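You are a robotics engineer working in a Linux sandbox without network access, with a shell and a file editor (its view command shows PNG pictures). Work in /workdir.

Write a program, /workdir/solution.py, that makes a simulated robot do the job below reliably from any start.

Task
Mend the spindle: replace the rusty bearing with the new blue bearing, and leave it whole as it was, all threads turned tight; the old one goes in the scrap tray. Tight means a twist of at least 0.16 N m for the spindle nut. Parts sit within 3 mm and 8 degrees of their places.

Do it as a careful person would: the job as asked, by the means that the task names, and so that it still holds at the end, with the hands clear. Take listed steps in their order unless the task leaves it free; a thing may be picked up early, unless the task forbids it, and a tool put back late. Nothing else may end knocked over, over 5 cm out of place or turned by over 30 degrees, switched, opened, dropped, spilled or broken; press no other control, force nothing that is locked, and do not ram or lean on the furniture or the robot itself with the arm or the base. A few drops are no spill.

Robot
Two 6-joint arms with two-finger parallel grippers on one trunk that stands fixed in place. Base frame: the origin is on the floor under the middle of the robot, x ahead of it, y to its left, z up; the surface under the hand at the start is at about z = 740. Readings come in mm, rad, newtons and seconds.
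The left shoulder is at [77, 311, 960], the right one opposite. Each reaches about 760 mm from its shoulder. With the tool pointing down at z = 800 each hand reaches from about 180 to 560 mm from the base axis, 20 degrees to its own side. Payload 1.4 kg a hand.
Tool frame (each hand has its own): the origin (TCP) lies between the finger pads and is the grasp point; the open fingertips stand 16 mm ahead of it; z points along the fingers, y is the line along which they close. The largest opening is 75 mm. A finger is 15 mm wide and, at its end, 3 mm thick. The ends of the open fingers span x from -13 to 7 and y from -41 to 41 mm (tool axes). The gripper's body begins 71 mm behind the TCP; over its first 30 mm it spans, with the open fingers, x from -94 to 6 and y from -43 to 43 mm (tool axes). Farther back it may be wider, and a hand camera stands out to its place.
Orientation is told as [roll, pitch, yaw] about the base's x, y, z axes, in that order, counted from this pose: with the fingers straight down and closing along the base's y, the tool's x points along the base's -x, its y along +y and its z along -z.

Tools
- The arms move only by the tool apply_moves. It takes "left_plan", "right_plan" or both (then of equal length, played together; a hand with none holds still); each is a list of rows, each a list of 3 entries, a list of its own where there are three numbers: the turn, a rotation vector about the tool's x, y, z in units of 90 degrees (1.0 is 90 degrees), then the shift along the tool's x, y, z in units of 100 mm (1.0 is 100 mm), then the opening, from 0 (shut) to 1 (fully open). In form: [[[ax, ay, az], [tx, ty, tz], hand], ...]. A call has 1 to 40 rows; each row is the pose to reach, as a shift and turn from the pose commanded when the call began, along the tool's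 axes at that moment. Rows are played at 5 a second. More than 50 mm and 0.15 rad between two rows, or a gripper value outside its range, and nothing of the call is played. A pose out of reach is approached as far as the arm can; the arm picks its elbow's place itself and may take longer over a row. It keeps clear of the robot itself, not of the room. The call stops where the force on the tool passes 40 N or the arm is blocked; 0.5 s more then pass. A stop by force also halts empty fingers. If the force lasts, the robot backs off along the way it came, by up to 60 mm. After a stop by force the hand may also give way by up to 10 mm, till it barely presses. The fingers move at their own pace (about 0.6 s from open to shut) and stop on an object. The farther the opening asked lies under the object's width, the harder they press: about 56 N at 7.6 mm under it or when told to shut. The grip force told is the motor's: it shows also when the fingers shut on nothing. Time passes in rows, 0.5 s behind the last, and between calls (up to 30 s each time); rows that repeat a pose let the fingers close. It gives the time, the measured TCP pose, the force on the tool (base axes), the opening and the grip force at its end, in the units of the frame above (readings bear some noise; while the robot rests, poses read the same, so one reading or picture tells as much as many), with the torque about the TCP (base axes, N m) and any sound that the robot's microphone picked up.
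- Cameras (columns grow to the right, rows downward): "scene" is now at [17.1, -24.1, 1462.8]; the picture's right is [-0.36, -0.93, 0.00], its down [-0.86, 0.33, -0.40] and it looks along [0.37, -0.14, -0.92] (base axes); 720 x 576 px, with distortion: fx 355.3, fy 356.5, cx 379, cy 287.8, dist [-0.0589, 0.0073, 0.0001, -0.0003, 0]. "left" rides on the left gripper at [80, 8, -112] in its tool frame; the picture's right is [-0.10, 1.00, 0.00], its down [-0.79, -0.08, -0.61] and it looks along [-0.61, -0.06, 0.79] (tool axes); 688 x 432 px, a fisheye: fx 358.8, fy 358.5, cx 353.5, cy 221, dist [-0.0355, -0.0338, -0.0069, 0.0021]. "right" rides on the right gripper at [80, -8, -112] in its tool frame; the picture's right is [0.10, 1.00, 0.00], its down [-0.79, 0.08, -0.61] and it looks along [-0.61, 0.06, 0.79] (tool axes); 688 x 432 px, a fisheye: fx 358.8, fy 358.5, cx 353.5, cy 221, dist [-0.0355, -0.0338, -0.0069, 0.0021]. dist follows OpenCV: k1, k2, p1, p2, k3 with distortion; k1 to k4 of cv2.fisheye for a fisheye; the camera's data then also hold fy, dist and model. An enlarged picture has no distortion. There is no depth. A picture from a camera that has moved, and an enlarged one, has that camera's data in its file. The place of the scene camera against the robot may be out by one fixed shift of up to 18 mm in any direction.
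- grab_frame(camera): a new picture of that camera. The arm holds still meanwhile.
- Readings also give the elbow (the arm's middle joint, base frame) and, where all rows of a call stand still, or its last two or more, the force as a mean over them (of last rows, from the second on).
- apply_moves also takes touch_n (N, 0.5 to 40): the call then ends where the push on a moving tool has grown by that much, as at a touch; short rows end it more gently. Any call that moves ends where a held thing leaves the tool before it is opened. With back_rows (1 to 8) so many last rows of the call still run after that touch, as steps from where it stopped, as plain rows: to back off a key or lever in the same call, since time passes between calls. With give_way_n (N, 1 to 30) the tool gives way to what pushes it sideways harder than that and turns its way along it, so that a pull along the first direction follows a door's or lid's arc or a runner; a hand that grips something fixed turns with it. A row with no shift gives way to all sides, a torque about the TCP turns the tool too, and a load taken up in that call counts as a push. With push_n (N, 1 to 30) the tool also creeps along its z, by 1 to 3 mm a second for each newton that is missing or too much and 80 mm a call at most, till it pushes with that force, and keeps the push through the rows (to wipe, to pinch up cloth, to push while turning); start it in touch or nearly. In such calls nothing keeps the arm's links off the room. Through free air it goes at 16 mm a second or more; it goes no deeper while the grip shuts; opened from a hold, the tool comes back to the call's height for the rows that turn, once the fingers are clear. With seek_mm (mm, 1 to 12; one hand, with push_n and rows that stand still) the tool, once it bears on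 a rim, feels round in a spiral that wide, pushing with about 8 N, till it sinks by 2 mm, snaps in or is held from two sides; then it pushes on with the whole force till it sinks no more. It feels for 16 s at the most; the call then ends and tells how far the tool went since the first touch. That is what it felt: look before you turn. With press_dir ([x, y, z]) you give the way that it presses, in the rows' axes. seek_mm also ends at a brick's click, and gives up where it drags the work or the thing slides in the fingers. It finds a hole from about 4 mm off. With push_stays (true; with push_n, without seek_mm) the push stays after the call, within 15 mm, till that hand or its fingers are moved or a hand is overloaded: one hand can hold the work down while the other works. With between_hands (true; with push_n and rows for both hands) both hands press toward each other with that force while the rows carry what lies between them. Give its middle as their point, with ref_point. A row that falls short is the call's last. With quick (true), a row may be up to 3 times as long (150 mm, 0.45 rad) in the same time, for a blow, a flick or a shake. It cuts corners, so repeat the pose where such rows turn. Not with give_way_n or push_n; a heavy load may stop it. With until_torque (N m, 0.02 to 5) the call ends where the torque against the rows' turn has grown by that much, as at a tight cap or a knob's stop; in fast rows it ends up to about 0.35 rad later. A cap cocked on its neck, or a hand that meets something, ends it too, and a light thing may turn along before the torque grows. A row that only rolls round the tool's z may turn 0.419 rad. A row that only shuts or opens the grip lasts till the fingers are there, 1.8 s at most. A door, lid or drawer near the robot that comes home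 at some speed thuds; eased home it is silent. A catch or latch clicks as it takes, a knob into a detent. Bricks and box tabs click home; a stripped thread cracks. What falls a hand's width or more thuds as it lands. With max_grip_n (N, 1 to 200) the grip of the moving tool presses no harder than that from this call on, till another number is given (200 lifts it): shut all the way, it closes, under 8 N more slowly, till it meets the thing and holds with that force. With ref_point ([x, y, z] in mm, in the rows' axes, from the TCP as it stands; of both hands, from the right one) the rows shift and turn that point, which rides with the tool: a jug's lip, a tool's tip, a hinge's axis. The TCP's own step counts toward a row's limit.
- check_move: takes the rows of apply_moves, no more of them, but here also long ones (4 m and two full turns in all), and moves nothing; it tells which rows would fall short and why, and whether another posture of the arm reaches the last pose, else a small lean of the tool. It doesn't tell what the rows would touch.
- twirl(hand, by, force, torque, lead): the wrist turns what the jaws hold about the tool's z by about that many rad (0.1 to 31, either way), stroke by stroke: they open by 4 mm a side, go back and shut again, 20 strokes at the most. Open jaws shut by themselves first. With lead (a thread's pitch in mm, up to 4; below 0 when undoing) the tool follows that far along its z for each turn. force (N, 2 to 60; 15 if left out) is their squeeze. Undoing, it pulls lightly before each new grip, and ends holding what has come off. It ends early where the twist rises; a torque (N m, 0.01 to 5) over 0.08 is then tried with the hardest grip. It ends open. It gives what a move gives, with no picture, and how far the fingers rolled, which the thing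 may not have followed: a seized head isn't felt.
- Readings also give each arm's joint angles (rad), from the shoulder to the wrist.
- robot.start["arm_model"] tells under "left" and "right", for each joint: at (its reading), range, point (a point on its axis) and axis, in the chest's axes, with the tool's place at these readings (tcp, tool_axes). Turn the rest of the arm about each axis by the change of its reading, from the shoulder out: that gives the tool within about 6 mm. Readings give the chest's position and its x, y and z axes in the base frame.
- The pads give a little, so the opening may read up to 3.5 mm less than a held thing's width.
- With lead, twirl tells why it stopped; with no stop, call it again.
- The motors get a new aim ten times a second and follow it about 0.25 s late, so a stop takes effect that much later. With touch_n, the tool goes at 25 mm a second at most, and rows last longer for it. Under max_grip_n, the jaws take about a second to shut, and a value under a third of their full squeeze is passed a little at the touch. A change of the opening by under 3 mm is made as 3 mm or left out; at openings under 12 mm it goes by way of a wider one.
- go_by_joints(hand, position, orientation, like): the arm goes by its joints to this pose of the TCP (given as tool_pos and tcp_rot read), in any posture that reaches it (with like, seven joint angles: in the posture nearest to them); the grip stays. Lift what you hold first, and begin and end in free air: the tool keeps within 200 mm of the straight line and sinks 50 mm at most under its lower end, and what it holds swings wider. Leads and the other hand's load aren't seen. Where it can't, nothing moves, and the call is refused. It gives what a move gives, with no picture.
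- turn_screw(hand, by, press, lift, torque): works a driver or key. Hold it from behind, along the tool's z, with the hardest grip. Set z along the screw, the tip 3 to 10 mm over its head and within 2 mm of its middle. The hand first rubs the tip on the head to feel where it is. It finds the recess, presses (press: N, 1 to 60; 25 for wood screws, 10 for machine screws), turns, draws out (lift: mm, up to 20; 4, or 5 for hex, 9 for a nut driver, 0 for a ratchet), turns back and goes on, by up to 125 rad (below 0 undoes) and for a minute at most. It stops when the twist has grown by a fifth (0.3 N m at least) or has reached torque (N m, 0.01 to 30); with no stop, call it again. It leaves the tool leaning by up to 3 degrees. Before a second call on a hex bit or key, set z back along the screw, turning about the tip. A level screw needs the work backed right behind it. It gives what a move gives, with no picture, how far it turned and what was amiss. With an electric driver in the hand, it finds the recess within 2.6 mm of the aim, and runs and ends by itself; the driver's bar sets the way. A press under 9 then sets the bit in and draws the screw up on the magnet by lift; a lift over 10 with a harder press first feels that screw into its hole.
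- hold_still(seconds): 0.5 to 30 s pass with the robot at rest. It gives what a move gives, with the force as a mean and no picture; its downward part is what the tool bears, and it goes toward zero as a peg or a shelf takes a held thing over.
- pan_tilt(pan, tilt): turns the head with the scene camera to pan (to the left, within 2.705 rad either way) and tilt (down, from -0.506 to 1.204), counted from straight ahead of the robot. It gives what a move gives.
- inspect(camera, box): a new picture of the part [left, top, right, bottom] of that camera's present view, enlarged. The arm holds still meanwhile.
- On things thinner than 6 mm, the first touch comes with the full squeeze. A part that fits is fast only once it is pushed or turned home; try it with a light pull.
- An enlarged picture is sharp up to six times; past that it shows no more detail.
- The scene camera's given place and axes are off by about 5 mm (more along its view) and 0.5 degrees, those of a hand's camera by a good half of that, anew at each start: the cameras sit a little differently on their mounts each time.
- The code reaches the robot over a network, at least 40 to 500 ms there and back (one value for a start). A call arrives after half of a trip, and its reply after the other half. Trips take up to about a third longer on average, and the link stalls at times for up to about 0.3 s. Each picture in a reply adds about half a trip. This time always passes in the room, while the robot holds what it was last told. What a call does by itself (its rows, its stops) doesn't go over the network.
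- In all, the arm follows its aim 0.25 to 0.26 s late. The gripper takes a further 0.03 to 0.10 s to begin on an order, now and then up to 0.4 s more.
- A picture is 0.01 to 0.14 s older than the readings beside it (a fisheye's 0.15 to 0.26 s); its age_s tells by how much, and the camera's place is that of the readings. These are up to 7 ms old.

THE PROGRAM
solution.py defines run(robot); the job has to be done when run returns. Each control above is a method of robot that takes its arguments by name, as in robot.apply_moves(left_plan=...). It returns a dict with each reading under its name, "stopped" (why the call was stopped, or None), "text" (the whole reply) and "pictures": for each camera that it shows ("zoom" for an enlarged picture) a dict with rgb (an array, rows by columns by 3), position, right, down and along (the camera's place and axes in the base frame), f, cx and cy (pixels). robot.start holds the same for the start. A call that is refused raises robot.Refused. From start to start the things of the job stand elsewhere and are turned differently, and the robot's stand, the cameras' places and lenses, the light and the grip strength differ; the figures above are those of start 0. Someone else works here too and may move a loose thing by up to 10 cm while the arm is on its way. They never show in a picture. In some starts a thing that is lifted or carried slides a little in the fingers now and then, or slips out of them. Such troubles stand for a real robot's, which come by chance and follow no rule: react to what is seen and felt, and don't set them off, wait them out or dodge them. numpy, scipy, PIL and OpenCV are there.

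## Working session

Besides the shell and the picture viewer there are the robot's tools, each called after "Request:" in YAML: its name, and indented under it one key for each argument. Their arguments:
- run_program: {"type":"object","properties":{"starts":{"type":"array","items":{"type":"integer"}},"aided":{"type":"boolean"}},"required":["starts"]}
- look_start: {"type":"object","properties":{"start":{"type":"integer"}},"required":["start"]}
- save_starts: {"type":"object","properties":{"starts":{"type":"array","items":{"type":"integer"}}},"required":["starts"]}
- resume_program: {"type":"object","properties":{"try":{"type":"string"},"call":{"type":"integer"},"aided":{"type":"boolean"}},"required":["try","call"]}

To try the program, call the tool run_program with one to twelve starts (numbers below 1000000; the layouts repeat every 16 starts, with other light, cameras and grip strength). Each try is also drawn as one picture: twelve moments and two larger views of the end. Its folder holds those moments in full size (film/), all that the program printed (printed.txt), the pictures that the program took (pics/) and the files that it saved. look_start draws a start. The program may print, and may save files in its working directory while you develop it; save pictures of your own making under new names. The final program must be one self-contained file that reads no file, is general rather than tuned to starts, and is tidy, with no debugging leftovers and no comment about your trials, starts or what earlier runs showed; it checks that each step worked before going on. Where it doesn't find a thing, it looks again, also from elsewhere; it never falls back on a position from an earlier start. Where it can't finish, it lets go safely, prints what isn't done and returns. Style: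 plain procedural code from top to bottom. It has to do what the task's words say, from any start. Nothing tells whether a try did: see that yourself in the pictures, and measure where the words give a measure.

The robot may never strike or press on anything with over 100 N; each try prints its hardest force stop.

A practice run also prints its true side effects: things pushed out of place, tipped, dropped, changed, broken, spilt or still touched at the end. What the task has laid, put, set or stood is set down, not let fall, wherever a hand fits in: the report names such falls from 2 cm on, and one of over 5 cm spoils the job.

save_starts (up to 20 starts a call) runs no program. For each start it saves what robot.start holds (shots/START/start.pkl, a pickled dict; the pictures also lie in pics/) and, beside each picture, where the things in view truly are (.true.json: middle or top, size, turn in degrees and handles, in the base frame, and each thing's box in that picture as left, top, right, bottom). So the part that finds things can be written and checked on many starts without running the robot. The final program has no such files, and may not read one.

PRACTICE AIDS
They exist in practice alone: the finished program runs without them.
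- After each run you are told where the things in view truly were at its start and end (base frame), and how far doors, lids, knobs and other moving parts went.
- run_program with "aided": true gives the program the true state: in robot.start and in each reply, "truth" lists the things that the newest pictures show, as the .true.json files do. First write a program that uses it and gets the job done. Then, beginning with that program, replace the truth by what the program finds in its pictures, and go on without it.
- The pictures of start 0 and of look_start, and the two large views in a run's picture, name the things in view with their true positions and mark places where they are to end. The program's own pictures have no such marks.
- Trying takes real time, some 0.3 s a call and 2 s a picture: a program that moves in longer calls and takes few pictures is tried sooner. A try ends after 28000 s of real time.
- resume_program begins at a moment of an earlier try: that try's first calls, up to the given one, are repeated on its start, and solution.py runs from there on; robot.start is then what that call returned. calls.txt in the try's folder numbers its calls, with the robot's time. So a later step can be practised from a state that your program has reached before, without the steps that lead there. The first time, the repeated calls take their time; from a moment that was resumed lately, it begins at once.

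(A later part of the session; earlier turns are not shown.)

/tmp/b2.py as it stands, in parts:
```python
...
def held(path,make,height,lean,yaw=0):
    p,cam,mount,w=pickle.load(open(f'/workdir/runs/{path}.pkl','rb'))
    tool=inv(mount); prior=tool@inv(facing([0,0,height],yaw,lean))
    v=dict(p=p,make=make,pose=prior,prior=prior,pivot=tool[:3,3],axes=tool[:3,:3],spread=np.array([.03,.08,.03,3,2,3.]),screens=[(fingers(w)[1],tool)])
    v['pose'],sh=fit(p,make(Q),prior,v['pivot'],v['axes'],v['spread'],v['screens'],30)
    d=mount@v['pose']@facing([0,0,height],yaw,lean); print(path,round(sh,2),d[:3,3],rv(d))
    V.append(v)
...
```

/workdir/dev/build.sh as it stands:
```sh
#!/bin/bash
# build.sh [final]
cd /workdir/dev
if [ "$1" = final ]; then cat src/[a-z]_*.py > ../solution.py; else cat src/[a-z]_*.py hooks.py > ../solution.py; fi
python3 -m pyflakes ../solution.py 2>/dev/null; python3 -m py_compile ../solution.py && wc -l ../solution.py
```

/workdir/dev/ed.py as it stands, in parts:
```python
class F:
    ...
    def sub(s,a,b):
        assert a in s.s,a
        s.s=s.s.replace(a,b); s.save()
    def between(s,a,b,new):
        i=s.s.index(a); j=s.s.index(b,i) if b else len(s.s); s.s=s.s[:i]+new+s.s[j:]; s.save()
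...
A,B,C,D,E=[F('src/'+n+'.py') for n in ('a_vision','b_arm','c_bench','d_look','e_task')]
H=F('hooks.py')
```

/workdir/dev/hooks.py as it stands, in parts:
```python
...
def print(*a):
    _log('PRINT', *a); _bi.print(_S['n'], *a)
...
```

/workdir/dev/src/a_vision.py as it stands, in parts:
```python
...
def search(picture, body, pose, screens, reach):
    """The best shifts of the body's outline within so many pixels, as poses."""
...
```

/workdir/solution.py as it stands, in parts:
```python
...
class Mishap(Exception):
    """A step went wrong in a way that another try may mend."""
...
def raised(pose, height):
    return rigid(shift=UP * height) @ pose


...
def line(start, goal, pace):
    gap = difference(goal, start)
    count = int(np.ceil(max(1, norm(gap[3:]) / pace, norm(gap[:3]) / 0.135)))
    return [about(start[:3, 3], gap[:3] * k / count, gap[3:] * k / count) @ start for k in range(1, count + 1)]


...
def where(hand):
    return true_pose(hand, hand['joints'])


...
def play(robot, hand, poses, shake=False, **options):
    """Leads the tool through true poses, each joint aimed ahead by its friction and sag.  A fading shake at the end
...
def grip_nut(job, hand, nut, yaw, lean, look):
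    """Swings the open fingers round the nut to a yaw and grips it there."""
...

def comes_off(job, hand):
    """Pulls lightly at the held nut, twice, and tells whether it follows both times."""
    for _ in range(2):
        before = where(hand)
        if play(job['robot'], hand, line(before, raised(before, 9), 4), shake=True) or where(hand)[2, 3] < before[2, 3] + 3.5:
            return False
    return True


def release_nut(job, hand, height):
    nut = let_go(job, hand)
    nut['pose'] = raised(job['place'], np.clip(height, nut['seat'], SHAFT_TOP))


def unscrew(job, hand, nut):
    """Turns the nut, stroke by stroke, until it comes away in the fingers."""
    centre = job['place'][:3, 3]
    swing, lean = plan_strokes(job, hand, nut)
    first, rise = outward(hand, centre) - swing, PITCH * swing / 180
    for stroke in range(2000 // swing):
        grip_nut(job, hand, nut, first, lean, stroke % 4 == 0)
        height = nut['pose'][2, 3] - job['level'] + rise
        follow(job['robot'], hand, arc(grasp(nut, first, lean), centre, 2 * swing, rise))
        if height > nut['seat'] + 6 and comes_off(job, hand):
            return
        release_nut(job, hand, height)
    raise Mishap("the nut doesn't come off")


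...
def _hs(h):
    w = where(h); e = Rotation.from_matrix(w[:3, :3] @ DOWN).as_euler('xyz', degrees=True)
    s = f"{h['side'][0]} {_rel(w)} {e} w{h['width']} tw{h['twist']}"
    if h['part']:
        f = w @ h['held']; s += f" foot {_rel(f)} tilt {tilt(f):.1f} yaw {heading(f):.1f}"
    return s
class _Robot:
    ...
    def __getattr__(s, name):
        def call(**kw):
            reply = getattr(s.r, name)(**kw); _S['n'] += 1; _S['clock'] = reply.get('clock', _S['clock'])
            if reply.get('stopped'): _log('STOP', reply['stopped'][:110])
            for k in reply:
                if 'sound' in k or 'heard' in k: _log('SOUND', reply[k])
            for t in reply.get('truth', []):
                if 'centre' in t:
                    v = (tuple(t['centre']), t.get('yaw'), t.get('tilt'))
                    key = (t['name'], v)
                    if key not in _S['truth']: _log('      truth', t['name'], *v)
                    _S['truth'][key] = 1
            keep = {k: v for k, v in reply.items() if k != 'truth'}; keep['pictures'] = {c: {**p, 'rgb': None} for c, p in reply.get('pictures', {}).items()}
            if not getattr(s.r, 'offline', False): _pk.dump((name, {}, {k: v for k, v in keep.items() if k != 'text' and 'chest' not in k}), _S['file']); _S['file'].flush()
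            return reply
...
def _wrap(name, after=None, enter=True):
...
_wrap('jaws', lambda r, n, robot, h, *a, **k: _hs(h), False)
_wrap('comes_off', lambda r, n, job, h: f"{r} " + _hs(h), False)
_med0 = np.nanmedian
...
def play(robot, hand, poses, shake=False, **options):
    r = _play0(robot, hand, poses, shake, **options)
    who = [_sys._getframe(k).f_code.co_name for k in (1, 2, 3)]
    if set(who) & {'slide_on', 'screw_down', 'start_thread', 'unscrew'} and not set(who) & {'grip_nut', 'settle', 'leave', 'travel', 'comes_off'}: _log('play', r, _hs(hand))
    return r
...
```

```bash
cd /workdir/runs/030_start4; sed -n 150,250p log.txt | cut -c1-170
```

```text
 130  417.4    comes_off False l [ -4.1  -5.6 146.8] [ -0.1 -19.4  36.8] w30.3 tw0.03 foot [ -2.   -4.1 126.7] tilt 0.8 yaw 120.1
 131  419.0    jaws l [ -3.5  -5.9 146. ] [ -0.2 -19.4  36.9] w54.4 tw-0.01
 133  427.1    settle n1 miss [0.1 1.1 0.5] l [ -0.5   2.3 142.3] [  0.1 -20.  -83. ] w54.4 tw-0.03
 134  429.4    jaws l [ -0.9   2.9 145. ] [ -0.  -20.1 -82.9] w30.3 tw0.03
 135  434.3          truth spindle nut (530.0, 100.0, 871.0) -99.0 1
 135  434.3    play False l [ -3.4  -4.  145.5] [ -0.5 -19.5  37.2] w30.3 tw-0.11 foot [ -1.6  -2.8 126.5] tilt 0.8 yaw 120.4
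 136  437.9          truth spindle nut (528.0, 102.0, 874.0) -99.0 2
 136  437.9    comes_off False l [ -6.1  -3.9 148.8] [  0.1 -19.   36.9] w30.3 tw-0.04 foot [ -4.5  -2.6 129.9] tilt 1.0 yaw 120.3
 137  439.5          truth spindle nut (525.0, 103.0, 867.0) -100.0 31
 137  439.5    jaws l [ -5.6  -3.7 148.7] [  0. -19.  37.] w54.4 tw0.02
 140  451.1    settle n2 miss [ 0.1 -0.  -1. ] l [ -0.5   3.4 144.3] [  0.  -19.9 -83. ] w54.4 tw-0.07
 141  453.9          truth belt pulley (530.0, 100.0, 841.0) -92.0 0
 141  453.9          truth spindle nut (529.0, 100.0, 860.0) -103.0 0
 141  453.9    jaws l [  4.5   3.  146.5] [  1.2 -20.1 -83.3] w0.0 tw-0.01
 142  455.8    jaws l [  4.3   3.7 146.7] [  1.2 -20.  -83.2] w54.4 tw0.0
 142  455.8  PRINT Trying again: the fingers missed the nut
 142  455.8  carry nut aside
 142  455.8   plan left [ -3.2   1.3 143.3] [  0.  -20.  -22.9] aside
 143  461.1   travel l [ -4.8   2.2 160.8] [ -0.1 -19.4 -23. ] w54.4 tw0.01
 144  462.5   jaws l [ -4.7   2.4 160.5] [ -0.1 -19.4 -23. ] w54.4 tw0.05
 145  462.5     fit sight 0.75 shift [-0.7 -1.3 -0.6] turn [ 0.3 -0.2  0.1]
 145  462.5     fit look_at 0.24 shift [-0.1 -0.  -0.3] turn [-0.2 -0.3  0. ]
 145  462.5  PRINT Trying again: the nut isn't where it was
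 145  462.5  seek nut
 145  462.5   survey 
 146  471.4    travel l [-277.5  367.9  268. ] [-0.   0.2 19.8] w54.4 tw-0.02
 148  479.3   travel l [-68.2  29.3 205.6] [ -0.1 -14.6 -22.9] w54.4 tw0.01
 149  479.3     fit sight 0.68 shift [-0.8 -0.5 -0.2] turn [ 0.1 -0.  -0. ]
 149  479.3   recognise nut 0.84 [ -0.7   0.2 113.6] tilt 0
 149  479.3   note_pose nut [ -0.7   0.2 113.6] tilt 0.1 yaw 0.4 seated True
 149  479.3  carry nut aside
 149  479.3   plan left [ -3.    1.2 132.9] [ -0.  -15.  -22.9] aside
 150  485.7   travel l [ -6.6   2.7 150.3] [ -0.1 -14.3 -23. ] w54.4 tw0.06
 151  487.1   jaws l [ -7.    2.8 149.7] [ -0.1 -14.3 -23. ] w54.4 tw0.02
 152  487.1     fit sight 0.77 shift [1.4 1.6 0.7] turn [ 0.1 -0.2  0.2]
 152  487.1     fit look_at 0.77 shift [ 0.2  0.  -0.1] turn [-0. -0.  0.]
 152  487.1   note_pose nut [ -0.5   0.2 113.5] tilt 0.2 yaw 0.4 seated True
 152  487.1   unscrew left nut
 152  487.1    plan_strokes (60, 20)
 155  498.2    settle n2 miss [ 0.6  0.8 -1.7] l [ -1.5   2.8 138.6] [ -0.  -20.  -83.2] w54.4 tw-0.01
 156  498.2      fit sight 0.73 shift [-0.4 -0.2 -0.3] turn [-0.2  0.2 -0.2]
 156  498.2      fit look_at 0.68 shift [ 0.  -0.3 -0.3] turn [-0.2  0.1 -0. ]
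 156  498.2    note_pose nut [ -0.4  -0.1 113.2] tilt 0.3 yaw 0.4 seated True
 159  508.9    settle n3 miss [ 0.5 -0.3  0.8] l [ -1.    3.7 131.7] [ -0.1 -19.9 -82.9] w54.4 tw-0.02
 160  511.1          truth belt pulley (530.0, 100.0, 841.0) -91.0 0
 160  511.1          truth spindle nut (530.0, 101.0, 860.0) -103.0 0
 160  511.1    jaws l [ -0.5   3.5 131.9] [ -0.  -20.1 -83. ] w30.6 tw-0.02
 161  515.8          truth spindle nut (530.0, 101.0, 860.0) 17.0 1
 161  515.8    play False l [ -4.1  -4.3 131.9] [ -0.3 -19.8  37. ] w30.6 tw-0.08 foot [ -1.1  -2.1 113.3] tilt 0.4 yaw 120.3
 162  517.4          truth spindle nut (530.0, 101.0, 860.0) 17.0 0
 162  517.4    jaws l [ -3.5  -4.1 132.5] [ -0.4 -19.9  37.2] w53.7 tw0.0
 165  528.7    settle n2 miss [ 0.8 -0.3  0.3] l [ -1.2   3.6 133.1] [ -0.  -20.1 -83. ] w53.7 tw0.0
 166  530.7          truth spindle nut (530.0, 100.0, 860.0) 21.0 0
 166  530.7    jaws l [ -0.6   4.1 131.7] [  0.2 -19.9 -83.2] w30.6 tw0.0
 167  535.3          truth spindle nut (530.0, 101.0, 860.0) 141.0 1
 167  535.3    play False l [ -3.6  -3.9 131.7] [ -0.3 -19.6  37. ] w30.6 tw-0.03 foot [ -0.7  -1.8 112.6] tilt 0.6 yaw 120.3
 168  537.0          truth spindle nut (530.0, 101.0, 860.0) 141.0 0
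 168  537.0    jaws l [ -3.3  -3.7 132.7] [ -0.4 -19.5  37.1] w53.4 tw0.0
 171  548.5    settle n2 miss [ 0.2  0.4 -0.9] l [ -0.6   3.  135. ] [  0.2 -20.  -83. ] w53.4 tw-0.03
 172  550.8    jaws l [ -0.3   2.8 135.1] [  0.4 -20.  -83. ] w30.3 tw0.03
 173  555.4          truth spindle nut (530.0, 101.0, 861.0) -99.0 1
 173  555.4    play False l [ -2.6  -2.6 135.3] [ -0.3 -19.8  37.4] w30.3 tw-0.08 foot [ -0.2  -0.9 114.9] tilt 0.3 yaw 120.6
 174  557.0          truth spindle nut (530.0, 100.0, 860.0) -99.0 0
 174  557.0    jaws l [ -2.7  -2.9 135.9] [ -0.3 -19.8  37.4] w54.4 tw-0.03
 176  565.3    settle n1 miss [-1.1  0.1  0.7] l [  0.7   3.3 133.9] [ -0.  -19.9 -82.9] w54.4 tw0.02
 177  567.8          truth spindle nut (530.0, 100.0, 861.0) -99.0 0
 177  567.8    jaws l [ -0.2   2.9 134.6] [ -0.2 -19.9 -82.8] w30.3 tw-0.04
 178  572.5          truth spindle nut (530.0, 100.0, 862.0) 20.0 1
 178  572.5    play False l [ -3.2  -3.8 135.9] [ -0.6 -19.5  37.1] w30.3 tw-0.07 foot [ -0.6  -2.1 117.1] tilt 0.7 yaw 120.2
 179  574.1    jaws l [ -1.7  -3.4 135.8] [ -0.8 -19.6  37.4] w54.4 tw-0.01
 182  585.5    settle n2 miss [-0.9 -0.3 -0.7] l [  0.5   3.7 139.9] [  0.1 -20.1 -83. ] w54.4 tw-0.05
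 183  585.5      fit sight 0.74 shift [-0.1 -0.3  0.3] turn [-0.3  0.1 -0.1]
 183  585.5      fit look_at 0.67 shift [ 0.2  0.1 -2.3] turn [-0.1  0.2  0. ]
 183  585.5    note_pose nut [  0.2   0.1 113.4] tilt 0.2 yaw 0.4 seated True
 188  602.9    settle n5 miss [-0.3 -0.   0.1] l [ -0.2   3.4 132.8] [ -0.  -20.1 -83. ] w54.4 tw0.03
 189  605.2          truth spindle nut (530.0, 101.0, 861.0) 21.0 0
 189  605.2    jaws l [ -0.7   3.3 133.3] [ -0.2 -20.1 -83. ] w30.3 tw-0.01
 190  609.8    play False l [ -3.2  -3.7 132.9] [ -0.3 -19.7  37.1] w30.3 tw-0.05 foot [ -0.5  -1.8 113.5] tilt 0.4 yaw 120.4
 191  611.6    jaws l [ -2.8  -3.7 133.3] [ -0.4 -19.7  37.1] w54.4 tw0.01
 195  626.4    settle n3 miss [-0.9  0.5  0.6] l [  0.5   2.9 132.8] [  0.1 -20.1 -83. ] w54.4 tw0.02
 196  628.6          truth spindle nut (530.0, 100.0, 860.0) 141.0 0
 196  628.6    jaws l [  0.2   2.2 134.2] [ -0.  -20.4 -83. ] w30.3 tw0.04
 197  633.3          truth spindle nut (530.0, 101.0, 860.0) -99.0 1
 197  633.3    play False l [ -1.8  -3.5 135. ] [ -0.5 -20.   37.2] w30.3 tw-0.03 foot [  0.6  -1.9 116.2] tilt 0.5 yaw 120.3
 198  635.0          truth spindle nut (530.0, 101.0, 860.0) -99.0 0
 198  635.0    jaws l [  0.5  -3.7 138. ] [ -1.1 -20.2  37.5] w54.4 tw0.0
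 200  643.1    settle n1 miss [ 0.2 -0.3  1.1] l [ -0.7   3.7 133. ] [ -0.  -19.9 -82.9] w54.4 tw-0.01
 201  645.4          truth spindle nut (530.0, 100.0, 860.0) -98.0 0
 201  645.4    jaws l [ -0.4   3.4 134. ] [  0.1 -20.  -83.1] w30.3 tw-0.03
 202  650.0          truth spindle nut (529.0, 101.0, 861.0) 22.0 1
 202  650.0    play False l [ -3.9  -4.3 134.4] [ -0.3 -19.3  37.1] w30.3 tw-0.09 foot [ -1.   -2.2 116. ] tilt 0.7 yaw 120.4
 203  651.8          truth spindle nut (529.0, 100.0, 860.0) 22.0 0
 203  651.8    jaws l [ -3.7  -4.3 134.7] [ -0.4 -19.3  37.1] w54.4 tw-0.02
 207  666.5    settle n3 miss [-0.8 -0.9 -1.3] l [  0.4   4.3 136. ] [  0.  -20.  -82.7] w54.4 tw0.05
 208  668.8          truth spindle nut (530.0, 100.0, 860.0) 22.0 1
 208  668.8    jaws l [ -0.1   4.  137.5] [  0.  -20.1 -82.7] w30.3 tw0.0
 209  673.7    play False l [ -3.6  -4.5 137.4] [ -0.7 -20.   37.1] w30.3 tw-0.05 foot [ -0.1  -2.2 116.6] tilt 0.6 yaw 120.0
 210  675.3    jaws l [ -3.2  -4.7 138.2] [ -0.8 -20.   37.1] w54.4 tw-0.02
 213  687.0    settle n2 miss [ 0.3  0.9 -0.2] l [ -0.8   2.5 139.4] [  0.  -20.1 -83.1] w54.4 tw-0.01
 214  687.0      fit sight 0.74 shift [-0.1 -0.5 -0.2] turn [-0.1  0.1 -0.2]
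 214  687.0      fit look_at 0.70 shift [ 0.4  0.6 -2.2] turn [ 0.   0.1 -0. ]
```

```bash
cd /workdir; cat > dev/t_pull.py <<'EOF'
import re,glob,sys
import numpy as np
for f in sorted(glob.glob('runs/0[23][0-9]_start*/log.txt')):
    if int(f[5:8])<24: continue
    z=None; held=[]; free=[]
    for l in open(f):
        m=re.search(r' [lr] \[\s*(\S+)\s+(\S+)\s+(\S+?)\s*\]',l)
        if not m: continue
        try: zz=float(m.group(3))
        except: continue
        if 'comes_off' in l: (free if 'True' in l else held).append(round(zz-z,1))
        z=zz
    if held or free: print(f[5:16], 'held', held[:14], 'free', free)
EOF
python3 dev/t_pull.py; head -c 1500 runs/030_start4/calls.txt; grep -n "comes_off True" runs/030_start4/log.txt | cut -c1-150
```

```text
024_start8/ held [1.1, 0.9, 0.7, 1.0, 0.8] free [6.6]
025_start0/ held [0.6, 0.7, 0.4, 0.7, 1.0, 1.3] free [6.5]
025_start1/ held [0.2, 0.5, 0.1, 0.7, 0.8] free [6.2]
025_start5/ held [1.1, 0.8, 1.2, 0.7, 1.1, 1.1] free [6.0]
026_start10 held [0.4, 0.7, 0.1, 0.4, 0.5] free [6.7]
026_start11 held [0.7, 0.4, 0.8, 1.1, 4.4, 3.0, 5.3, 1.2] free [6.2]
026_start12 held [0.8, 0.9, 1.0, 0.7, 0.8] free [6.1]
026_start13 held [0.7, 0.9, 0.7, 0.7, 1.4] free [5.7]
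026_start14 held [0.4, 0.5, 1.0, 0.8, 0.8] free [6.3]
026_start15 held [1.0, 0.9, 0.6, 0.5, 1.0] free [6.7]
026_start2/ held [0.6, 1.0, 0.8, 0.7, 4.4, 0.9] free [6.8]
026_start3/ held [0.4, 0.5, 0.6, 1.0, 0.7] free [6.3]
026_start4/ held [2.4, 1.1, 2.1, 0.9, 0.6, 4.8] free []
026_start6/ held [1.2, 1.2, 1.2, 0.8, 1.6] free [5.9]
026_start7/ held [0.7, 0.4, 0.5, 0.7, 0.1] free [7.5]
026_start9/ held [0.9, 0.9, 3.2, -0.9, 0.5, 1.4, 0.8] free [8.6]
029_start0/ held [0.8, 0.5, 0.6, 0.9, 1.0] free [11.4]
029_start10 held [0.5, 0.3, 0.3, 0.4] free [12.4]
029_start13 held [0.8, 0.7, 1.2, 1.3] free [13.6]
029_start15 held [0.9, 0.9, 1.1, 1.4] free [12.8]
029_start3/ held [0.7, 0.2, 0.8, 1.0] free [13.8]
029_start5/ held [0.7, 0.8, 1.2, 0.8, 0.6] free [9.6]
029_start6/ held [1.4, 1.1, 0.9, 0.6] free [11.5]
029_start7/ held [0.7, 0.5, 0.7, 0.3] free [11.3]
030_start0/ held [0.6, 0.3, 0.3, 0.6, 0.0] free [13.4]
030_start11 held [1.2, 1.3, 1.1, 0.7, 0.9] free [14.6]
030_start13 held [0.9, 0.6, 0.7, 1.1] free [13.5]
030_start14 held [0.5, 0.7, 0.7, 0.5, 0.4] free [11.6]
030_start15 held [1.1, 1.0, 0.9, 1.1, 1.3] free [11.4]
030_start2/ held [0.7, 0.5, 0.4, 0.8, 1.4] free [13.9]
030_start4/ held [1.8, 1.9, 1.0, 0.8, 1.4, 2.3, 1.8, 3.3, 1.6, 1.1, 3.1] free [13.1]
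030_start5/ held [1.6, 1.3, 1.0, 1.1, 1.1] free [14.5]
030_start6/ held [1.1, 0.9, 0.9, 0.6] free [11.2]
030_start7/ held [0.6, 0.4, 0.6, 0.3, 0.6] free [11.0]
030_start9/ held [0.1, 0.3, 0.6, -0.3, 0.9, 0.7, 0.4, 0.6] free [10.2, 15.4]
1 1.5 s apply_moves
2 5.0 s apply_moves
3 6.4 s pan_tilt
4 6.7 s grab_frame
5 7.2 s inspect
6 12.9 s grab_frame
7 13.9 s inspect
8 22.8 s apply_moves
9 23.1 s inspect
10 23.8 s inspect
11 30.6 s apply_moves
12 30.9 s inspect
13 38.2 s apply_moves
14 38.5 s inspect
15 44.6 s apply_moves
16 46.5 s apply_moves
17 46.9 s inspect
18 51.0 s apply_moves
19 54.2 s apply_moves
20 54.6 s inspect
21 58.9 s apply_moves
22 62.2 s apply_moves
23 64.4 s apply_moves
24 69.1 s apply_moves
25 70.7 s apply_moves
26 75.8 s apply_moves
27 79.0 s apply_moves
28 82.3 s apply_moves
29 85.5 s apply_moves
30 87.8 s apply_moves
31 92.4 s apply_moves
32 94.1 s apply_moves
33 98.9 s apply_moves
34 102.2 s apply_moves
35 105.5 s apply_moves
36 108.7 s apply_moves
37 110.9 s apply_moves
38 115.7 s apply_moves
39 117.3 s apply_moves
40 122.2 s apply_moves
41 125.4 s apply_moves
42 127.9 s apply_moves
43 132.8 s apply_moves
44 134.4 s apply_moves
45 139.2 s apply_moves
46 142.5 s apply_moves
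47 142.9 s inspect
48 146.9 s apply_moves
49 149.2 s apply_moves
50 153.9 s apply_moves
51 155.5 s apply_moves
52 160.4 s apply_moves
53 163.8 s apply_moves
54 167.1 s apply_moves
55 170.3 s apply_moves
56 172.6 s apply_moves
57 177.2 s apply_moves
58 178.8 s apply_moves
59 183.7 s apply_moves
60 186.9 s apply_moves
61 189.0 s apply_moves
62 193.6 s apply_moves
63 195.2 s apply_moves
64 200.3 s apply_moves
65 203.6 s apply_moves
66 206.9 s apply_moves
67 209.2 s apply_moves
68 213.8 s apply_moves
69 215.5 s apply_moves
71256:1276 4132.0    comes_off True l [ -3.7  -4.4 156.5] [ -0.4 -19.1  36.9] w30.3 tw0.02 foot [ -0.8  -2.4 135.9] tilt 1.0 yaw 120.2
```

```bash
cd /workdir/runs; grep -n -A75 "toppled" 030_start0/log.txt | grep -v "  fit " | cut -c1-190 | head -90
```

```text
237: 160  540.7  PRINT toppled
238- 160  540.7  seek housing
239- 160  540.7   survey 
240- 161  550.9    travel l [-126.4  419.5  263.3] [-0.1  0.3 19.9] w74.9 tw-0.01
241- 163  550.9    recognise housing 0.69 [ -7.5 214.4  26. ] tilt 91
242- 163  550.9    note_pose housing [ -7.5 214.4  26. ] tilt 90.6 yaw 84.2 seated False
243- 163  550.9  carry housing aside
244- 163  550.9   plan left [ -3.3 255.7  34.3] [ 0.  30.  84.2] aside
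245- 164  559.7   travel l [ -3.9 256.9  78.4] [ 0.3 30.2 84.5] w74.9 tw0.02
246- 165  561.1   jaws l [ -4.2 257.4  78.3] [ 0.3 30.2 84.6] w74.9 tw0.02
247- 166  561.1   recognise housing 0.69 [ -3.4 266.8  25.9] tilt 90
248- 166  561.1   note_pose housing [ -3.4 266.8  25.9] tilt 89.8 yaw -95.9 seated False
249- 166  561.1   plan left [ -7.7 225.5  34.7] [  0.   30.  -95.9] aside
250- 166  561.1   take left housing
251- 167  572.9    travel l [ -9.9 226.5  77.4] [ -0.7  30.  -96. ] w74.9 tw0.02
252- 169  580.1    settle n2 miss [ 1.  -0.1  1.7] l [ -8.7 225.6  40.9] [ -0.2  30.  -96. ] w74.9 tw-0.03
254- 170  580.1    note_pose housing [ -1.6 269.4  27.7] tilt 89.8 yaw -96.0 seated False
255- 172  587.0    settle n2 miss [ 0.6 -0.4  1.3] l [ -6.5 228.6  35.2] [ -0.2  30.  -96.1] w74.9 tw0.02
256- 173  589.2    jaws l [ -6.3 228.2  35.3] [ -0.1  30.  -96.1] w53.3 tw-0.01
257- 173  589.2   lay_aside left
258- 174  594.0          truth spindle housing (374.0, 290.0, 826.0) -5.0 91
259- 174  594.0    travel l [ -8.1 226.8  94.5] [ -0.3  29.  -95.8] w53.3 tw0.01 foot [ -4.1 267.6  86.4] tilt 88.9 yaw -95.7
261- 176  597.7    STOP stopped in row 8 (left hand): the held thing left the tool; the commanded pose is now the measured one
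262- 176  597.7          truth spindle housing (614.0, 225.0, 767.0) -11.0 90
263- 176  597.7  PRINT Trying again: the housing slipped out of the fingers
264- 177  599.6        truth spindle housing (862.0, 177.0, 767.0) 169.0 90
265- 177  599.6  jaws l [ 37.2 164.5 115.1] [ 15.    1.4 -72.4] w74.9 tw0.03
266- 177  599.6  seek housing
267- 177  599.6   survey 
268- 178  606.0          truth spindle housing (920.0, 166.0, 767.0) -6.0 91
269- 178  606.0    travel l [-124.5  419.1  264.5] [-0.1  0.  19.8] w74.9 tw0.01
270- 180  613.7   travel l [-57.7  46.8 206.6] [  0.  -14.8 -38.3] w74.9 tw-0.04
272- 181  613.7   recognise housing 0.19 [ 4.8  4.3 39.9] tilt 5
273- 182  621.2   travel l [-33.3 189.3 126.3] [ -0.  -15.2 -12.2] w74.9 tw0.01
274- 183  621.2   recognise housing 0.29 [ 67.  113.6  78.2] tilt 180
275- 184  644.0   travel l [-51.  148.2 125.3] [ -0.  -14.5 -21.1] w74.9 tw-0.04
276- 185  644.0   recognise housing 0.31 [-45.9  45.6  28.2] tilt 90
277- 186  670.4   travel l [ 26.9 135.2 124.9] [ -0.1 -14.7 -18.5] w74.9 tw0.0
278- 187  670.4   recognise housing 0.19 [ 36.6 174.9  26.9] tilt 91
279- 188  695.8   travel l [-30.3 117.1 125.4] [ -0.1 -14.6 -24.8] w74.9 tw0.02
280- 189  695.8   recognise housing 0.36 [-46.7  46.6  24. ] tilt 67
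281- 190  722.0   travel l [-104.6  124.5  126.3] [ -0.2 -14.8  44.3] w74.9 tw0.06
282- 191  722.0   recognise housing 0.20 [53.4 98.5 41.2] tilt 90
283- 192  745.2   travel l [ 54.2 186.4 124.5] [ -0.  -14.6  -9.8] w74.9 tw0.01
284- 193  745.2   recognise housing 0.13 [79.6 95.6 49.6] tilt 90
285- 194  775.2   travel l [-34.6 260.8 126.3] [ -0.1 -14.9   2.2] w74.9 tw-0.03
286- 195  775.2   recognise housing 0.05 [ 36.5 204.8  27.8] tilt 90
287- 196  806.0   travel l [-34.5  90.  125.5] [ -0.1 -14.8 -29.5] w74.9 tw-0.02
289- 197  806.0   recognise housing 0.25 [-47.7  45.1  24.8] tilt 67
290- 198  828.5   travel l [-114.5  123.9  126.6] [  0.  -15.1 -32. ] w74.9 tw0.01
291- 199  828.5   recognise housing 0.26 [ 4.4 46.2 27.9] tilt 90
292- 200  853.0   travel l [ 58.2 111.4 125.4] [ -0.2 -14.7 -20.6] w74.9 tw-0.01
293- 201  853.0   recognise housing 0.26 [188.1   0.    2.1] tilt 0
294- 202  877.7   travel l [-86.3 199.6 125.7] [  0.1 -14.8  63.2] w74.9 tw-0.01
295- 203  877.7   recognise housing 0.06 [-142.7  224.9   26.9] tilt 90
296- 204  905.8   travel l [ 53.7 262.4 125.4] [ -0.  -14.9   1.9] w74.9 tw0.0
297- 205  905.8   recognise housing 0.04 [150.4 213.6  27.2] tilt 90
298- 206  934.3   travel l [-90.5  95.  125.3] [ -0.  -14.7 -34.7] w74.9 tw0.04
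300- 207  934.3   recognise housing 0.26 [-29.6  23.3  28.9] tilt 90
301- 208  958.0   travel l [ 36.8  71.8 125.3] [ -0.4 -14.7 -73.7] w74.9 tw-0.02
303- 209  958.0   recognise housing 0.53 [-16.5  48.6  30.8] tilt 82
304- 209  958.0   note_pose housing [-16.5  48.6  30.8] tilt 81.7 yaw 0.4 seated False
305- 209  958.0  carry housing aside
306- 209  958.0  PRINT Giving up: no hand gets at the housing
307- 210  982.7  travel l [-125.3  418.8  264.4] [-0.2  0.3 19.9] w74.9 tw-0.02
308- 210  982.7  PRINT Not done: scrap the rusty bearing; fit the new bearing; build the spindle up; tighten the nut
```

```bash
cd /workdir/runs; grep -B14 -A100 "toppled" 030_start13/log.txt | grep -v "fit sight\|settle" | cut -c1-170 | head -100; echo; tail -32 030_start5/log.txt | grep -v "settle" | cut -c1-170
```

```text
 133  442.8        truth belt pulley (378.0, 287.0, 826.0) 148.0 89
 133  442.8  travel l [-52.5 247.5  92.8] [-0.2 43.1 81.4] w49.0 tw-0.01 foot [-55.8 225.5  85.8] tilt 88.1 yaw -122.9
 133  442.8  set_down left
 134  447.0         truth belt pulley (376.0, 286.0, 773.0) 158.0 88
 135  450.6         truth belt pulley (377.0, 285.0, 765.0) 168.0 90
 136  453.8         truth belt pulley (377.0, 284.0, 765.0) 171.0 90
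 136  453.8   touch_down n2 l [-53.  245.2  31.5] [ 0.2 44.7 82.2] w48.6 tw-0.02 foot [-56.1 223.1  25.1] tilt 89.7 yaw -102.0
 136  453.8   leave left
 137  455.1          truth belt pulley (388.0, 283.0, 765.0) 173.0 90
 137  455.1    jaws l [-53.1 245.1  31.7] [ 0.3 44.7 82.2] w71.6 tw0.03
 138  458.5          truth belt pulley (378.0, 284.0, 765.0) 173.0 90
 139  458.5    recognise pulley 0.53 [-55.1 223.3  24.1] tilt 90
 139  458.5    note_pose pulley [-55.1 223.3  24.1] tilt 89.5 yaw -104.0 seated False
 139  458.5  PRINT toppled
 139  458.5  seek pulley
 139  458.5   survey 
 140  471.8    travel l [-182.3  422.1  275.4] [ 0.4 -0.9 19.7] w71.6 tw-0.02
 142  471.8    recognise pulley 0.53 [-53.1 222.1  24.5] tilt 90
 142  471.8    note_pose pulley [-53.1 222.1  24.5] tilt 89.9 yaw 82.5 seated False
 142  471.8  carry pulley aside
 142  471.8   plan left [-50.4 242.8  33.2] [ 0.  30.  82.5] aside
 143  482.4   travel l [-51.6 243.2  80.6] [ 0.4 30.2 82.8] w71.6 tw0.0
 144  483.6   jaws l [-51.5 242.8  80.7] [ 0.4 30.2 82.7] w71.6 tw0.01
 145  483.6   recognise pulley 0.39 [-55.8 222.1  23.8] tilt 90
 145  483.6  PRINT Trying again: the pulley isn't where it was
 145  483.6  seek pulley
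 145  483.6   survey 
 146  494.9    travel l [-183.2  422.   275.2] [ 0.4 -0.7 19.9] w71.6 tw0.02
 148  494.9    recognise pulley 0.53 [-53.1 222.1  24.5] tilt 90
 148  494.9    note_pose pulley [-53.1 222.1  24.5] tilt 89.9 yaw 82.5 seated False
 148  494.9  carry pulley aside
 148  494.9   plan left [-50.4 242.8  33.2] [ 0.  30.  82.5] aside
 149  506.2   travel l [-51.1 242.8  80.4] [ 0.3 30.1 82.7] w71.6 tw0.0
 150  507.4   jaws l [-51.2 243.1  80.3] [ 0.3 30.  82.8] w71.6 tw0.0
 151  507.4   recognise pulley 0.38 [-55.8 222.3  23.7] tilt 89
 151  507.4  PRINT Trying again: the pulley isn't where it was
 151  507.4  seek pulley
 151  507.4   survey 
 152  520.1    travel l [-183.   421.6  275.7] [ 0.4 -0.8 19.9] w71.6 tw0.03
 154  520.1    recognise pulley 0.53 [-53.1 222.1  24.5] tilt 90
 154  520.1    note_pose pulley [-53.1 222.1  24.5] tilt 89.9 yaw 82.5 seated False
 154  520.1  carry pulley aside
 154  520.1   plan left [-50.4 242.8  33.2] [ 0.  30.  82.5] aside
 155  532.1   travel l [-51.  242.1  80.4] [ 0.1 30.2 82.4] w71.6 tw-0.02
 156  533.3   jaws l [-51.  241.9  80.5] [ 0.1 30.2 82.4] w71.6 tw-0.02
 157  533.3   recognise pulley 0.41 [-55.8 221.9  23.7] tilt 89
 157  533.3   note_pose pulley [-55.8 221.9  23.7] tilt 89.4 yaw 82.1 seated False
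 157  533.3   plan left [-53.  242.5  32.5] [-0.  30.  82.1] aside
 157  533.3   take left pulley
 158  543.8    travel l [-53.4 241.7  79.9] [ 0.3 30.1 82.2] w71.6 tw-0.03
 161  550.5      fit look_at 0.58 shift [ 0.8  0.2 -0.4] turn [ 0.1 -0.   0. ]
 161  550.5    note_pose pulley [-55.  222.1  23.3] tilt 89.3 yaw 82.2 seated False
 163  556.4    jaws l [-52.3 242.3  31.9] [-0.1 30.  82. ] w48.3 tw-0.02
 163  556.4   lay_aside left
 164  561.0          truth belt pulley (378.0, 285.0, 828.0) 171.0 90
 164  561.0    travel l [-52.2 243.5  95.4] [ 0.1 29.8 81.9] w48.3 tw0.0 foot [-55.1 223.3  86.9] tilt 89.1 yaw 81.8
 165  561.0      fit check_hold 0.67 shift [-0.2 -0.3  0.6] turn [ 0.   0.2 -0.3]
 166  568.1          truth belt pulley (336.0, 133.0, 819.0) 61.0 13
 166  568.1    travel l [-98.4  77.   90. ] [  0.3 -46.5  48.2] w48.3 tw0.04 foot [-95.6  79.9  67.8] tilt 13.0 yaw 48.6
 167  568.1    looks_bare True
 167  568.1    set_down left
 168  572.6           truth belt pulley (335.0, 133.0, 767.0) 61.0 13
 169  576.4           truth belt pulley (338.0, 134.0, 754.0) 60.0 13
 170  579.5           truth belt pulley (339.0, 134.0, 754.0) 60.0 12
 170  579.5     touch_down n2 l [-96.   76.7  23.8] [  0.  -47.7  47.9] w48.3 tw-0.01 foot [-92.8  79.8   1.7] tilt 11.9 yaw 48.2
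 170  579.5     leave left
 171  580.9            truth belt pulley (340.0, 133.0, 751.0) 62.0 0
 171  580.9      jaws l [-96.2  77.4  24.1] [  0.2 -47.8  47.9] w72.2 tw-0.01
 173  584.3      recognise pulley 0.73 [-91.1  81.6  -0.5] tilt 1
 173  584.3      note_pose pulley [-91.1  81.6  -0.5] tilt 0.7 yaw 151.4 seated False
 173  584.3  carry pulley spindle
 173  584.3   plan left [-93.3  82.7  23.1] [  0.  -15.  -31.3] spindle
 174  598.5   travel l [-94.7  82.   80.8] [ -0.2 -14.7 -31.6] w72.2 tw0.03
 175  599.7   jaws l [-95.2  81.4  80.8] [ -0.2 -14.7 -31.7] w72.2 tw0.01
 176  599.7   recognise pulley 0.66 [-90.8  82.5  -1.1] tilt 0
 176  599.7   note_pose pulley [-90.8  82.5  -1.1] tilt 0.5 yaw 151.2 seated False
 176  599.7   plan left [-92.9  83.8  22.5] [  0.  -15.  -31.1] spindle
 176  599.7   take left pulley
 177  608.6    travel l [-94.7  83.1  80.8] [ -0.1 -14.6 -31.3] w72.2 tw0.0
 180  615.8      fit look_at 0.61 shift [ 0.7  0.2 -0.3] turn [-0.1 -0.2  0.3]
 180  615.8    note_pose pulley [-90.   82.7  -1.4] tilt 0.3 yaw 151.5 seated False
 182  621.3          truth belt pulley (340.0, 132.0, 752.0) 62.0 0
 182  621.3    jaws l [-93.9  82.8  21.7] [  0.  -14.8 -31.4] w49.0 tw-0.07
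 182  621.3   slide_on left
 183  623.8    STOP stopped in row 6 (left hand): the held thing left the tool; the commanded pose is now the measured one
 183  623.8          truth belt pulley (337.0, 131.0, 751.0) 64.0 0
 183  623.8  PRINT Trying again: the pulley slipped out of the fingers
 184  625.6  jaws l [-92.   83.   70.8] [ -0.1 -14.9 -31.3] w75.0 tw0.03
 184  625.6  seek pulley
 184  625.6   survey 
 185  632.5    travel l [-182.9  422.9  275.4] [ 0.3 -0.8 19.7] w75.0 tw-0.04
 187  632.5    recognise pulley 0.84 [-93.1  81.1  -0.8] tilt 0
 187  632.5    note_pose pulley [-93.1  81.1  -0.8] tilt 0.1 yaw 152.4 seated False
 187  632.5  carry pulley spindle
 187  632.5   plan left [-95.4  82.4  22.7] [  0.  -15.  -31.5] spindle
 188  643.9   travel l [-95.7  83.6  80.7] [ -0.3 -14.7 -31.2] w75.0 tw0.01
 189  645.1   jaws l [-95.9  83.5  80.6] [ -0.2 -14.7 -31.3] w72.0 tw0.02
 190  645.1   recognise pulley 0.66 [-93.5  81.6  -1.1] tilt 0
 190  645.1   note_pose pulley [-93.5  81.6  -1.1] tilt 0.4 yaw 153.1 seated False
 190  645.1   plan left [-95.6  82.9  22.5] [  0.  -15.  -31.5] spindle

 148  513.5    recognise pulley 0.60 [  0.9 228.6  27.1] tilt 90
 148  513.5    note_pose pulley [  0.9 228.6  27.1] tilt 89.9 yaw 92.1 seated False
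 149  530.1  travel l [ -0.2 237.9  79.5] [  0.4 -45.   91.8] w71.8 tw0.05
 150  531.5  jaws l [ -0.2 238.2  79.4] [  0.4 -45.   91.8] w71.8 tw0.01
 151  531.5  recognise pulley 0.59 [ -0.2 260.   25.6] tilt 91
 151  531.5  note_pose pulley [ -0.2 260.   25.6] tilt 90.6 yaw -88.1 seated False
 151  531.5  take left pulley
 152  544.5   travel l [ -2.4 237.6  80.3] [  0.4 -45.   91.8] w71.8 tw0.0
 155  551.7     fit look_at 0.74 shift [ 0.1 -0.5 -0.2] turn [0.2 0.1 0.1]
 155  551.7   note_pose pulley [ -0.1 259.5  25.4] tilt 90.8 yaw -88.1 seated False
 157  558.0         truth belt pulley (386.0, 340.0, 764.0) 2.0 90
 157  558.0   jaws l [  1.8 237.2  32.3] [  0.1 -45.   91.5] w47.9 tw-0.02
 158  562.8        truth belt pulley (386.0, 340.0, 828.0) 0.0 90
 158  562.8  travel l [  2.2 236.9  96. ] [  0.4 -44.7  91.3] w47.9 tw-0.03 foot [  1.6 259.   88.9] tilt 90.4 yaw -88.5
 159  571.5        truth belt pulley (384.0, 342.0, 819.0) -74.0 178
 159  571.5  travel l [ -1.  249.2  84.2] [ 0.5 43.5 92. ] w47.9 tw-0.03 foot [ -0.9 242.8  61.9] tilt 2.3 yaw -88.3
 159  571.5  set_down left
 160  575.9         truth belt pulley (384.0, 342.0, 767.0) -74.0 178
 161  579.1         truth belt pulley (387.0, 343.0, 768.0) -74.0 178
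 162  583.1         truth belt pulley (389.0, 344.0, 763.0) -73.0 178
 163  586.7         truth belt pulley (390.0, 345.0, 763.0) -73.0 179
 163  586.7   touch_down n2 l [  5.1 251.2  27.8] [ 0.1 43.9 92.5] w47.9 tw-0.05 foot [  5.4 244.7   5.6] tilt 1.9 yaw -87.6
 163  586.7   leave left
 164  588.3          truth belt pulley (392.0, 356.0, 752.0) -72.0 180
 164  588.3    jaws l [  5.4 251.2  29.1] [ 0.1 43.8 92.5] w71.8 tw0.0
 166  591.9      fit look_at 0.14 shift [ 0.7 -0.8  0.2] turn [-0.1  0.1  0. ]
 166  591.9  PRINT Giving up: the pulley isn't where it was
 167  599.3  travel l [-125.7  373.6  281.3] [ 0.1 -0.1 19.7] w71.8 tw0.02
 167  599.3  PRINT Not done: scrap the rusty bearing; fit the new bearing; build the spindle up; tighten the nut
```

```bash
cd /workdir/runs; grep -A62 " start_thread" 030_start9/log.txt | grep -v "fit sight" | cut -c1-180 | head -70
```

```text
 414 1208.9    start_thread left
 415 1213.6           truth spindle nut (433.0, 234.0, 808.0) -147.0 1
 415 1213.6     travel l [-101.5   83.    79.6] [  0.  -19.2 -10.7] w30.5 tw-0.01 foot [-97.6  82.3  60.8] tilt 0.3 yaw -0.2
 416 1213.6       fit check_hold 0.78 shift [-0.  -0.   0.1] turn [ 0.  -0.2 -0. ]
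 417 1219.5           truth spindle nut (530.0, 151.0, 877.0) -125.0 1
 417 1219.5     travel l [ -4.9  -1.1 149.3] [  0.1 -18.7  11.6] w30.5 tw0.0 foot [ -1.1  -0.3 130.4] tilt 0.5 yaw 22.1
 417 1219.5     line_up left
 418 1222.5            truth spindle nut (529.0, 151.0, 875.0) -125.0 1
 419 1225.5      settle n2 miss [ 1.2 -0.1  3.1] l [ -5.1  -0.7 147.1] [  0.3 -18.8  11.4] w30.5 tw0.01 foot [ -1.3   0.1 128.2] tilt 0.5 yaw 22.1
 420 1225.5        fit check_hold 0.70 shift [-0.   0.1  0. ] turn [-0.1  0.   0.2]
 421 1229.4            truth spindle nut (528.0, 151.0, 875.0) -125.0 1
 422 1232.4            truth spindle nut (530.0, 150.0, 876.0) -125.0 1
 423 1235.5            truth spindle nut (530.0, 150.0, 875.0) -125.0 1
 424 1238.5            truth spindle nut (530.0, 150.0, 879.0) -125.0 1
 424 1238.5      settle n4 miss [-0.1  0.6 -0.4] l [ -3.8  -1.4 150.6] [ -0.1 -19.2  11.5] w30.5 tw-0.04 foot [  0.2  -0.6 131.7] tilt 0.0 yaw 21.8
 425 1242.3           truth spindle nut (530.0, 150.0, 872.0) -123.0 7
 425 1242.3     play False l [ -4.4  -1.  143.3] [ -0.5 -19.4  11.7] w30.5 tw-0.03 foot [ -0.4  -0.3 124.4] tilt 0.3 yaw 21.9
 426 1244.9           truth spindle nut (530.0, 150.0, 872.0) 178.0 7
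 426 1244.9     play False l [ -2.2   4.6 143.1] [  0.5 -19.2 -47.8] w30.5 tw0.09 foot [  0.7   1.7 124.2] tilt 0.5 yaw -37.3
 427 1248.3           truth spindle nut (529.0, 151.0, 879.0) 178.0 7
 428 1251.7           truth spindle nut (529.0, 151.0, 887.0) 178.0 7
 428 1251.7     comes_off True l [ -3.3   4.9 158.5] [  0.5 -18.7 -47.7] w30.5 tw-0.02 foot [ -0.5   2.1 139.5] tilt 0.8 yaw -37.1
 428 1251.7     line_up left
 429 1256.3            truth spindle nut (530.0, 151.0, 879.0) -122.0 7
 429 1256.3      settle n1 miss [ 0.1 -0.2 -0.2] l [ -4.   -0.7 150.4] [ -0.1 -19.2  12. ] w30.5 tw-0.02 foot [ -0.1   0.2 131.5] tilt 0.1 yaw 22.4
 430 1256.3        fit check_hold 0.60 shift [ 0.1  0.  -1.1] turn [-0.1 -3.1  0.4]
 431 1260.0            truth spindle nut (530.0, 149.0, 878.0) -123.0 4
 432 1263.0            truth spindle nut (531.0, 148.0, 878.0) -123.0 4
 433 1266.0            truth spindle nut (531.0, 149.0, 879.0) -123.0 4
 433 1266.0      settle n3 miss [-0.7  0.5 -1.3] l [ -1.9  -1.  150.7] [ -0.4 -16.4  11.9] w30.5 tw0.01 foot [  0.8  -0.5 132.6] tilt 0.3 yaw 21.8
 434 1270.1           truth spindle nut (530.0, 150.0, 871.0) -123.0 0
 434 1270.1     play False l [ -2.9   0.4 142.8] [ -0.4 -16.5  11.8] w30.5 tw-0.05 foot [ -0.1   0.9 124.7] tilt 0.4 yaw 21.7
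 435 1273.9           truth spindle nut (530.0, 150.0, 870.0) 178.0 0
 435 1273.9     play False l [ -1.2   3.6 142.4] [ -0.  -16.3 -47.7] w30.5 tw0.09 foot [  0.7   1.6 124.4] tilt 0.3 yaw -37.7
 436 1277.3           truth spindle nut (530.0, 150.0, 870.0) 177.0 0
 436 1277.3     comes_off False l [ -0.5   3.6 143. ] [ -0.2 -15.7 -47.7] w30.5 tw0.03 foot [  1.2   1.7 124.9] tilt 0.5 yaw -37.7
 437 1278.7     jaws l [  2.1   2.3 149.3] [  0.2 -16.2 -47.9] w53.5 tw0.01
 437 1278.7   plan left [ -3.2   1.1 142.7] [ -0.  -20.  -18.2] aside
 438 1283.0   travel l [ -1.4   1.1 164.4] [  0.  -20.4 -18. ] w53.5 tw0.03
 439 1284.2   jaws l [  0.6   1.1 164.9] [  0.  -20.9 -17.9] w53.5 tw0.02
 440 1284.2     fit look_at 0.81 shift [-0.  -0.2  0.2] turn [-0.3 -0.5 -0. ]
 440 1284.2   note_pose nut [ -0.   -0.2 123.5] tilt 0.5 yaw 0.4 seated False
 440 1284.2   screw_down left nut
 440 1284.2    plan_strokes (60, 26)
 443 1294.6    settle n2 miss [ 1.3 -0.3  1.4] l [ -4.7  -2.8 145.6] [  0.3 -25.9  41.4] w53.5 tw0.01
 444 1294.6      fit look_at 0.83 shift [-0.1  0.1  0.6] turn [ 0.6 -0.4  0.1]
 444 1294.6    note_pose nut [ -0.1  -0.1 124.1] tilt 0.9 yaw 0.5 seated False
 445 1298.3    settle n1 miss [-0.4  0.6 -0.3] l [ -2.8  -3.5 143.8] [  0.  -26.1  41.7] w53.5 tw0.0
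 446 1300.3    jaws l [ -3.6  -2.9 144. ] [  0.3 -26.1  41.5] w30.4 tw0.0
 447 1306.4          truth spindle nut (530.0, 150.0, 870.0) 58.0 0
 447 1306.4    play False l [ -0.1   5.5 143. ] [  0.3 -25.9 -77.9] w30.4 tw0.11 foot [  1.    1.3 123.3] tilt 0.4 yaw -119.0
 448 1307.8    jaws l [ -0.1   4.8 143.2] [  0.3 -25.9 -78.1] w54.2 tw0.04
 452 1321.5    settle n3 miss [-0.8 -0.   0.2] l [ -2.5  -2.9 142.8] [ -0.1 -26.   41.8] w54.2 tw0.0
 453 1323.5    jaws l [ -3.3  -3.1 143.1] [  0.1 -26.   41.7] w30.4 tw0.02
 454 1330.3          truth spindle nut (530.0, 150.0, 869.0) -62.0 0
 454 1330.3    play False l [ -0.    4.9 141.8] [  0.3 -25.7 -78. ] w30.4 tw0.14 foot [  0.8   1.3 122.5] tilt 0.4 yaw -119.1
 455 1331.7    jaws l [ -0.3   4.5 142.1] [  0.5 -25.7 -78.2] w54.2 tw0.0
 458 1342.4    settle n2 miss [-0.1  0.  -0.5] l [ -3.2  -2.9 142.9] [  0.  -26.2  41.7] w54.2 tw-0.03
 459 1344.4          truth spindle nut (530.0, 150.0, 869.0) -63.0 0
```

```bash
cd /workdir/dev; cat > /tmp/e1.py <<'EOF'
from ed import *
E.between('def comes_off', 'def release_nut', '''def comes_off(job, hand):
    """Pulls lightly at the held nut, and farther if it gives.  Tells whether it follows."""
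    start = where(hand)
    for pull, rise in ((13, 4), (24, 11)):
        stopped = play(job['robot'], hand, line(where(hand), raised(start, pull), 4), shake=True)
        if stopped or where(hand)[2, 3] < start[2, 3] + rise:
            return False
    return True


''')
E.sub("if height > nut['seat'] + 6 and comes_off(job, hand):", "if (stroke == 0 or height > nut['seat'] + 6) and comes_off(job, hand):")
E.sub("""        grip_nut(job, hand, nut, first, lean, stroke % 4 == 0)
        height, pose =""", """        grip_nut(job, hand, nut, first, lean, stroke % 4 == 0)
        if stroke == 0 and comes_off(job, hand):
            raise Mishap("the nut isn't on its thread")
        height, pose =""")
H.sub("""_wrap('comes_off', lambda r, n, job, h: f"{r} " + _hs(h), False)""", """_wrap('comes_off', lambda r, n, job, h: f"{r} " + _hs(h) + f" n{n} F{_S['last'][h['side'] + '_force']}", False)""")
H.sub("_S['clock'] = reply.get('clock', _S['clock'])", "_S['clock'] = reply.get('clock', _S['clock']); _S['last'] = reply")
EOF
cat ed.py; PYTHONPATH=. python3 /tmp/e1.py; ./build.sh; grep -n -A12 "^def comes_off" ../solution.py
```

```text
class F:
    def __init__(s,name): s.p='/workdir/dev/'+name; s.s=open(s.p).read()
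    def sub(s,a,b):
        assert a in s.s,a
        s.s=s.s.replace(a,b); s.save()
    def between(s,a,b,new):
        i=s.s.index(a); j=s.s.index(b,i) if b else len(s.s); s.s=s.s[:i]+new+s.s[j:]; s.save()
    def save(s): open(s.p,'w').write(s.s)
A,B,C,D,E=[F('src/'+n+'.py') for n in ('a_vision','b_arm','c_bench','d_look','e_task')]
H=F('hooks.py')
1687 ../solution.py
1354:def comes_off(job, hand):
1355-    """Pulls lightly at the held nut, and farther if it gives.  Tells whether it follows."""
1356-    start = where(hand)
1357-    for pull, rise in ((13, 4), (24, 11)):
1358-        stopped = play(job['robot'], hand, line(where(hand), raised(start, pull), 4), shake=True)
1359-        if stopped or where(hand)[2, 3] < start[2, 3] + rise:
1360-            return False
1361-    return True
1362-
1363-
1364-def release_nut(job, hand, height):
1365-    nut = let_go(job, hand)
1366-    nut['pose'] = raised(job['place'], np.clip(height, nut['seat'], SHAFT_TOP))
```

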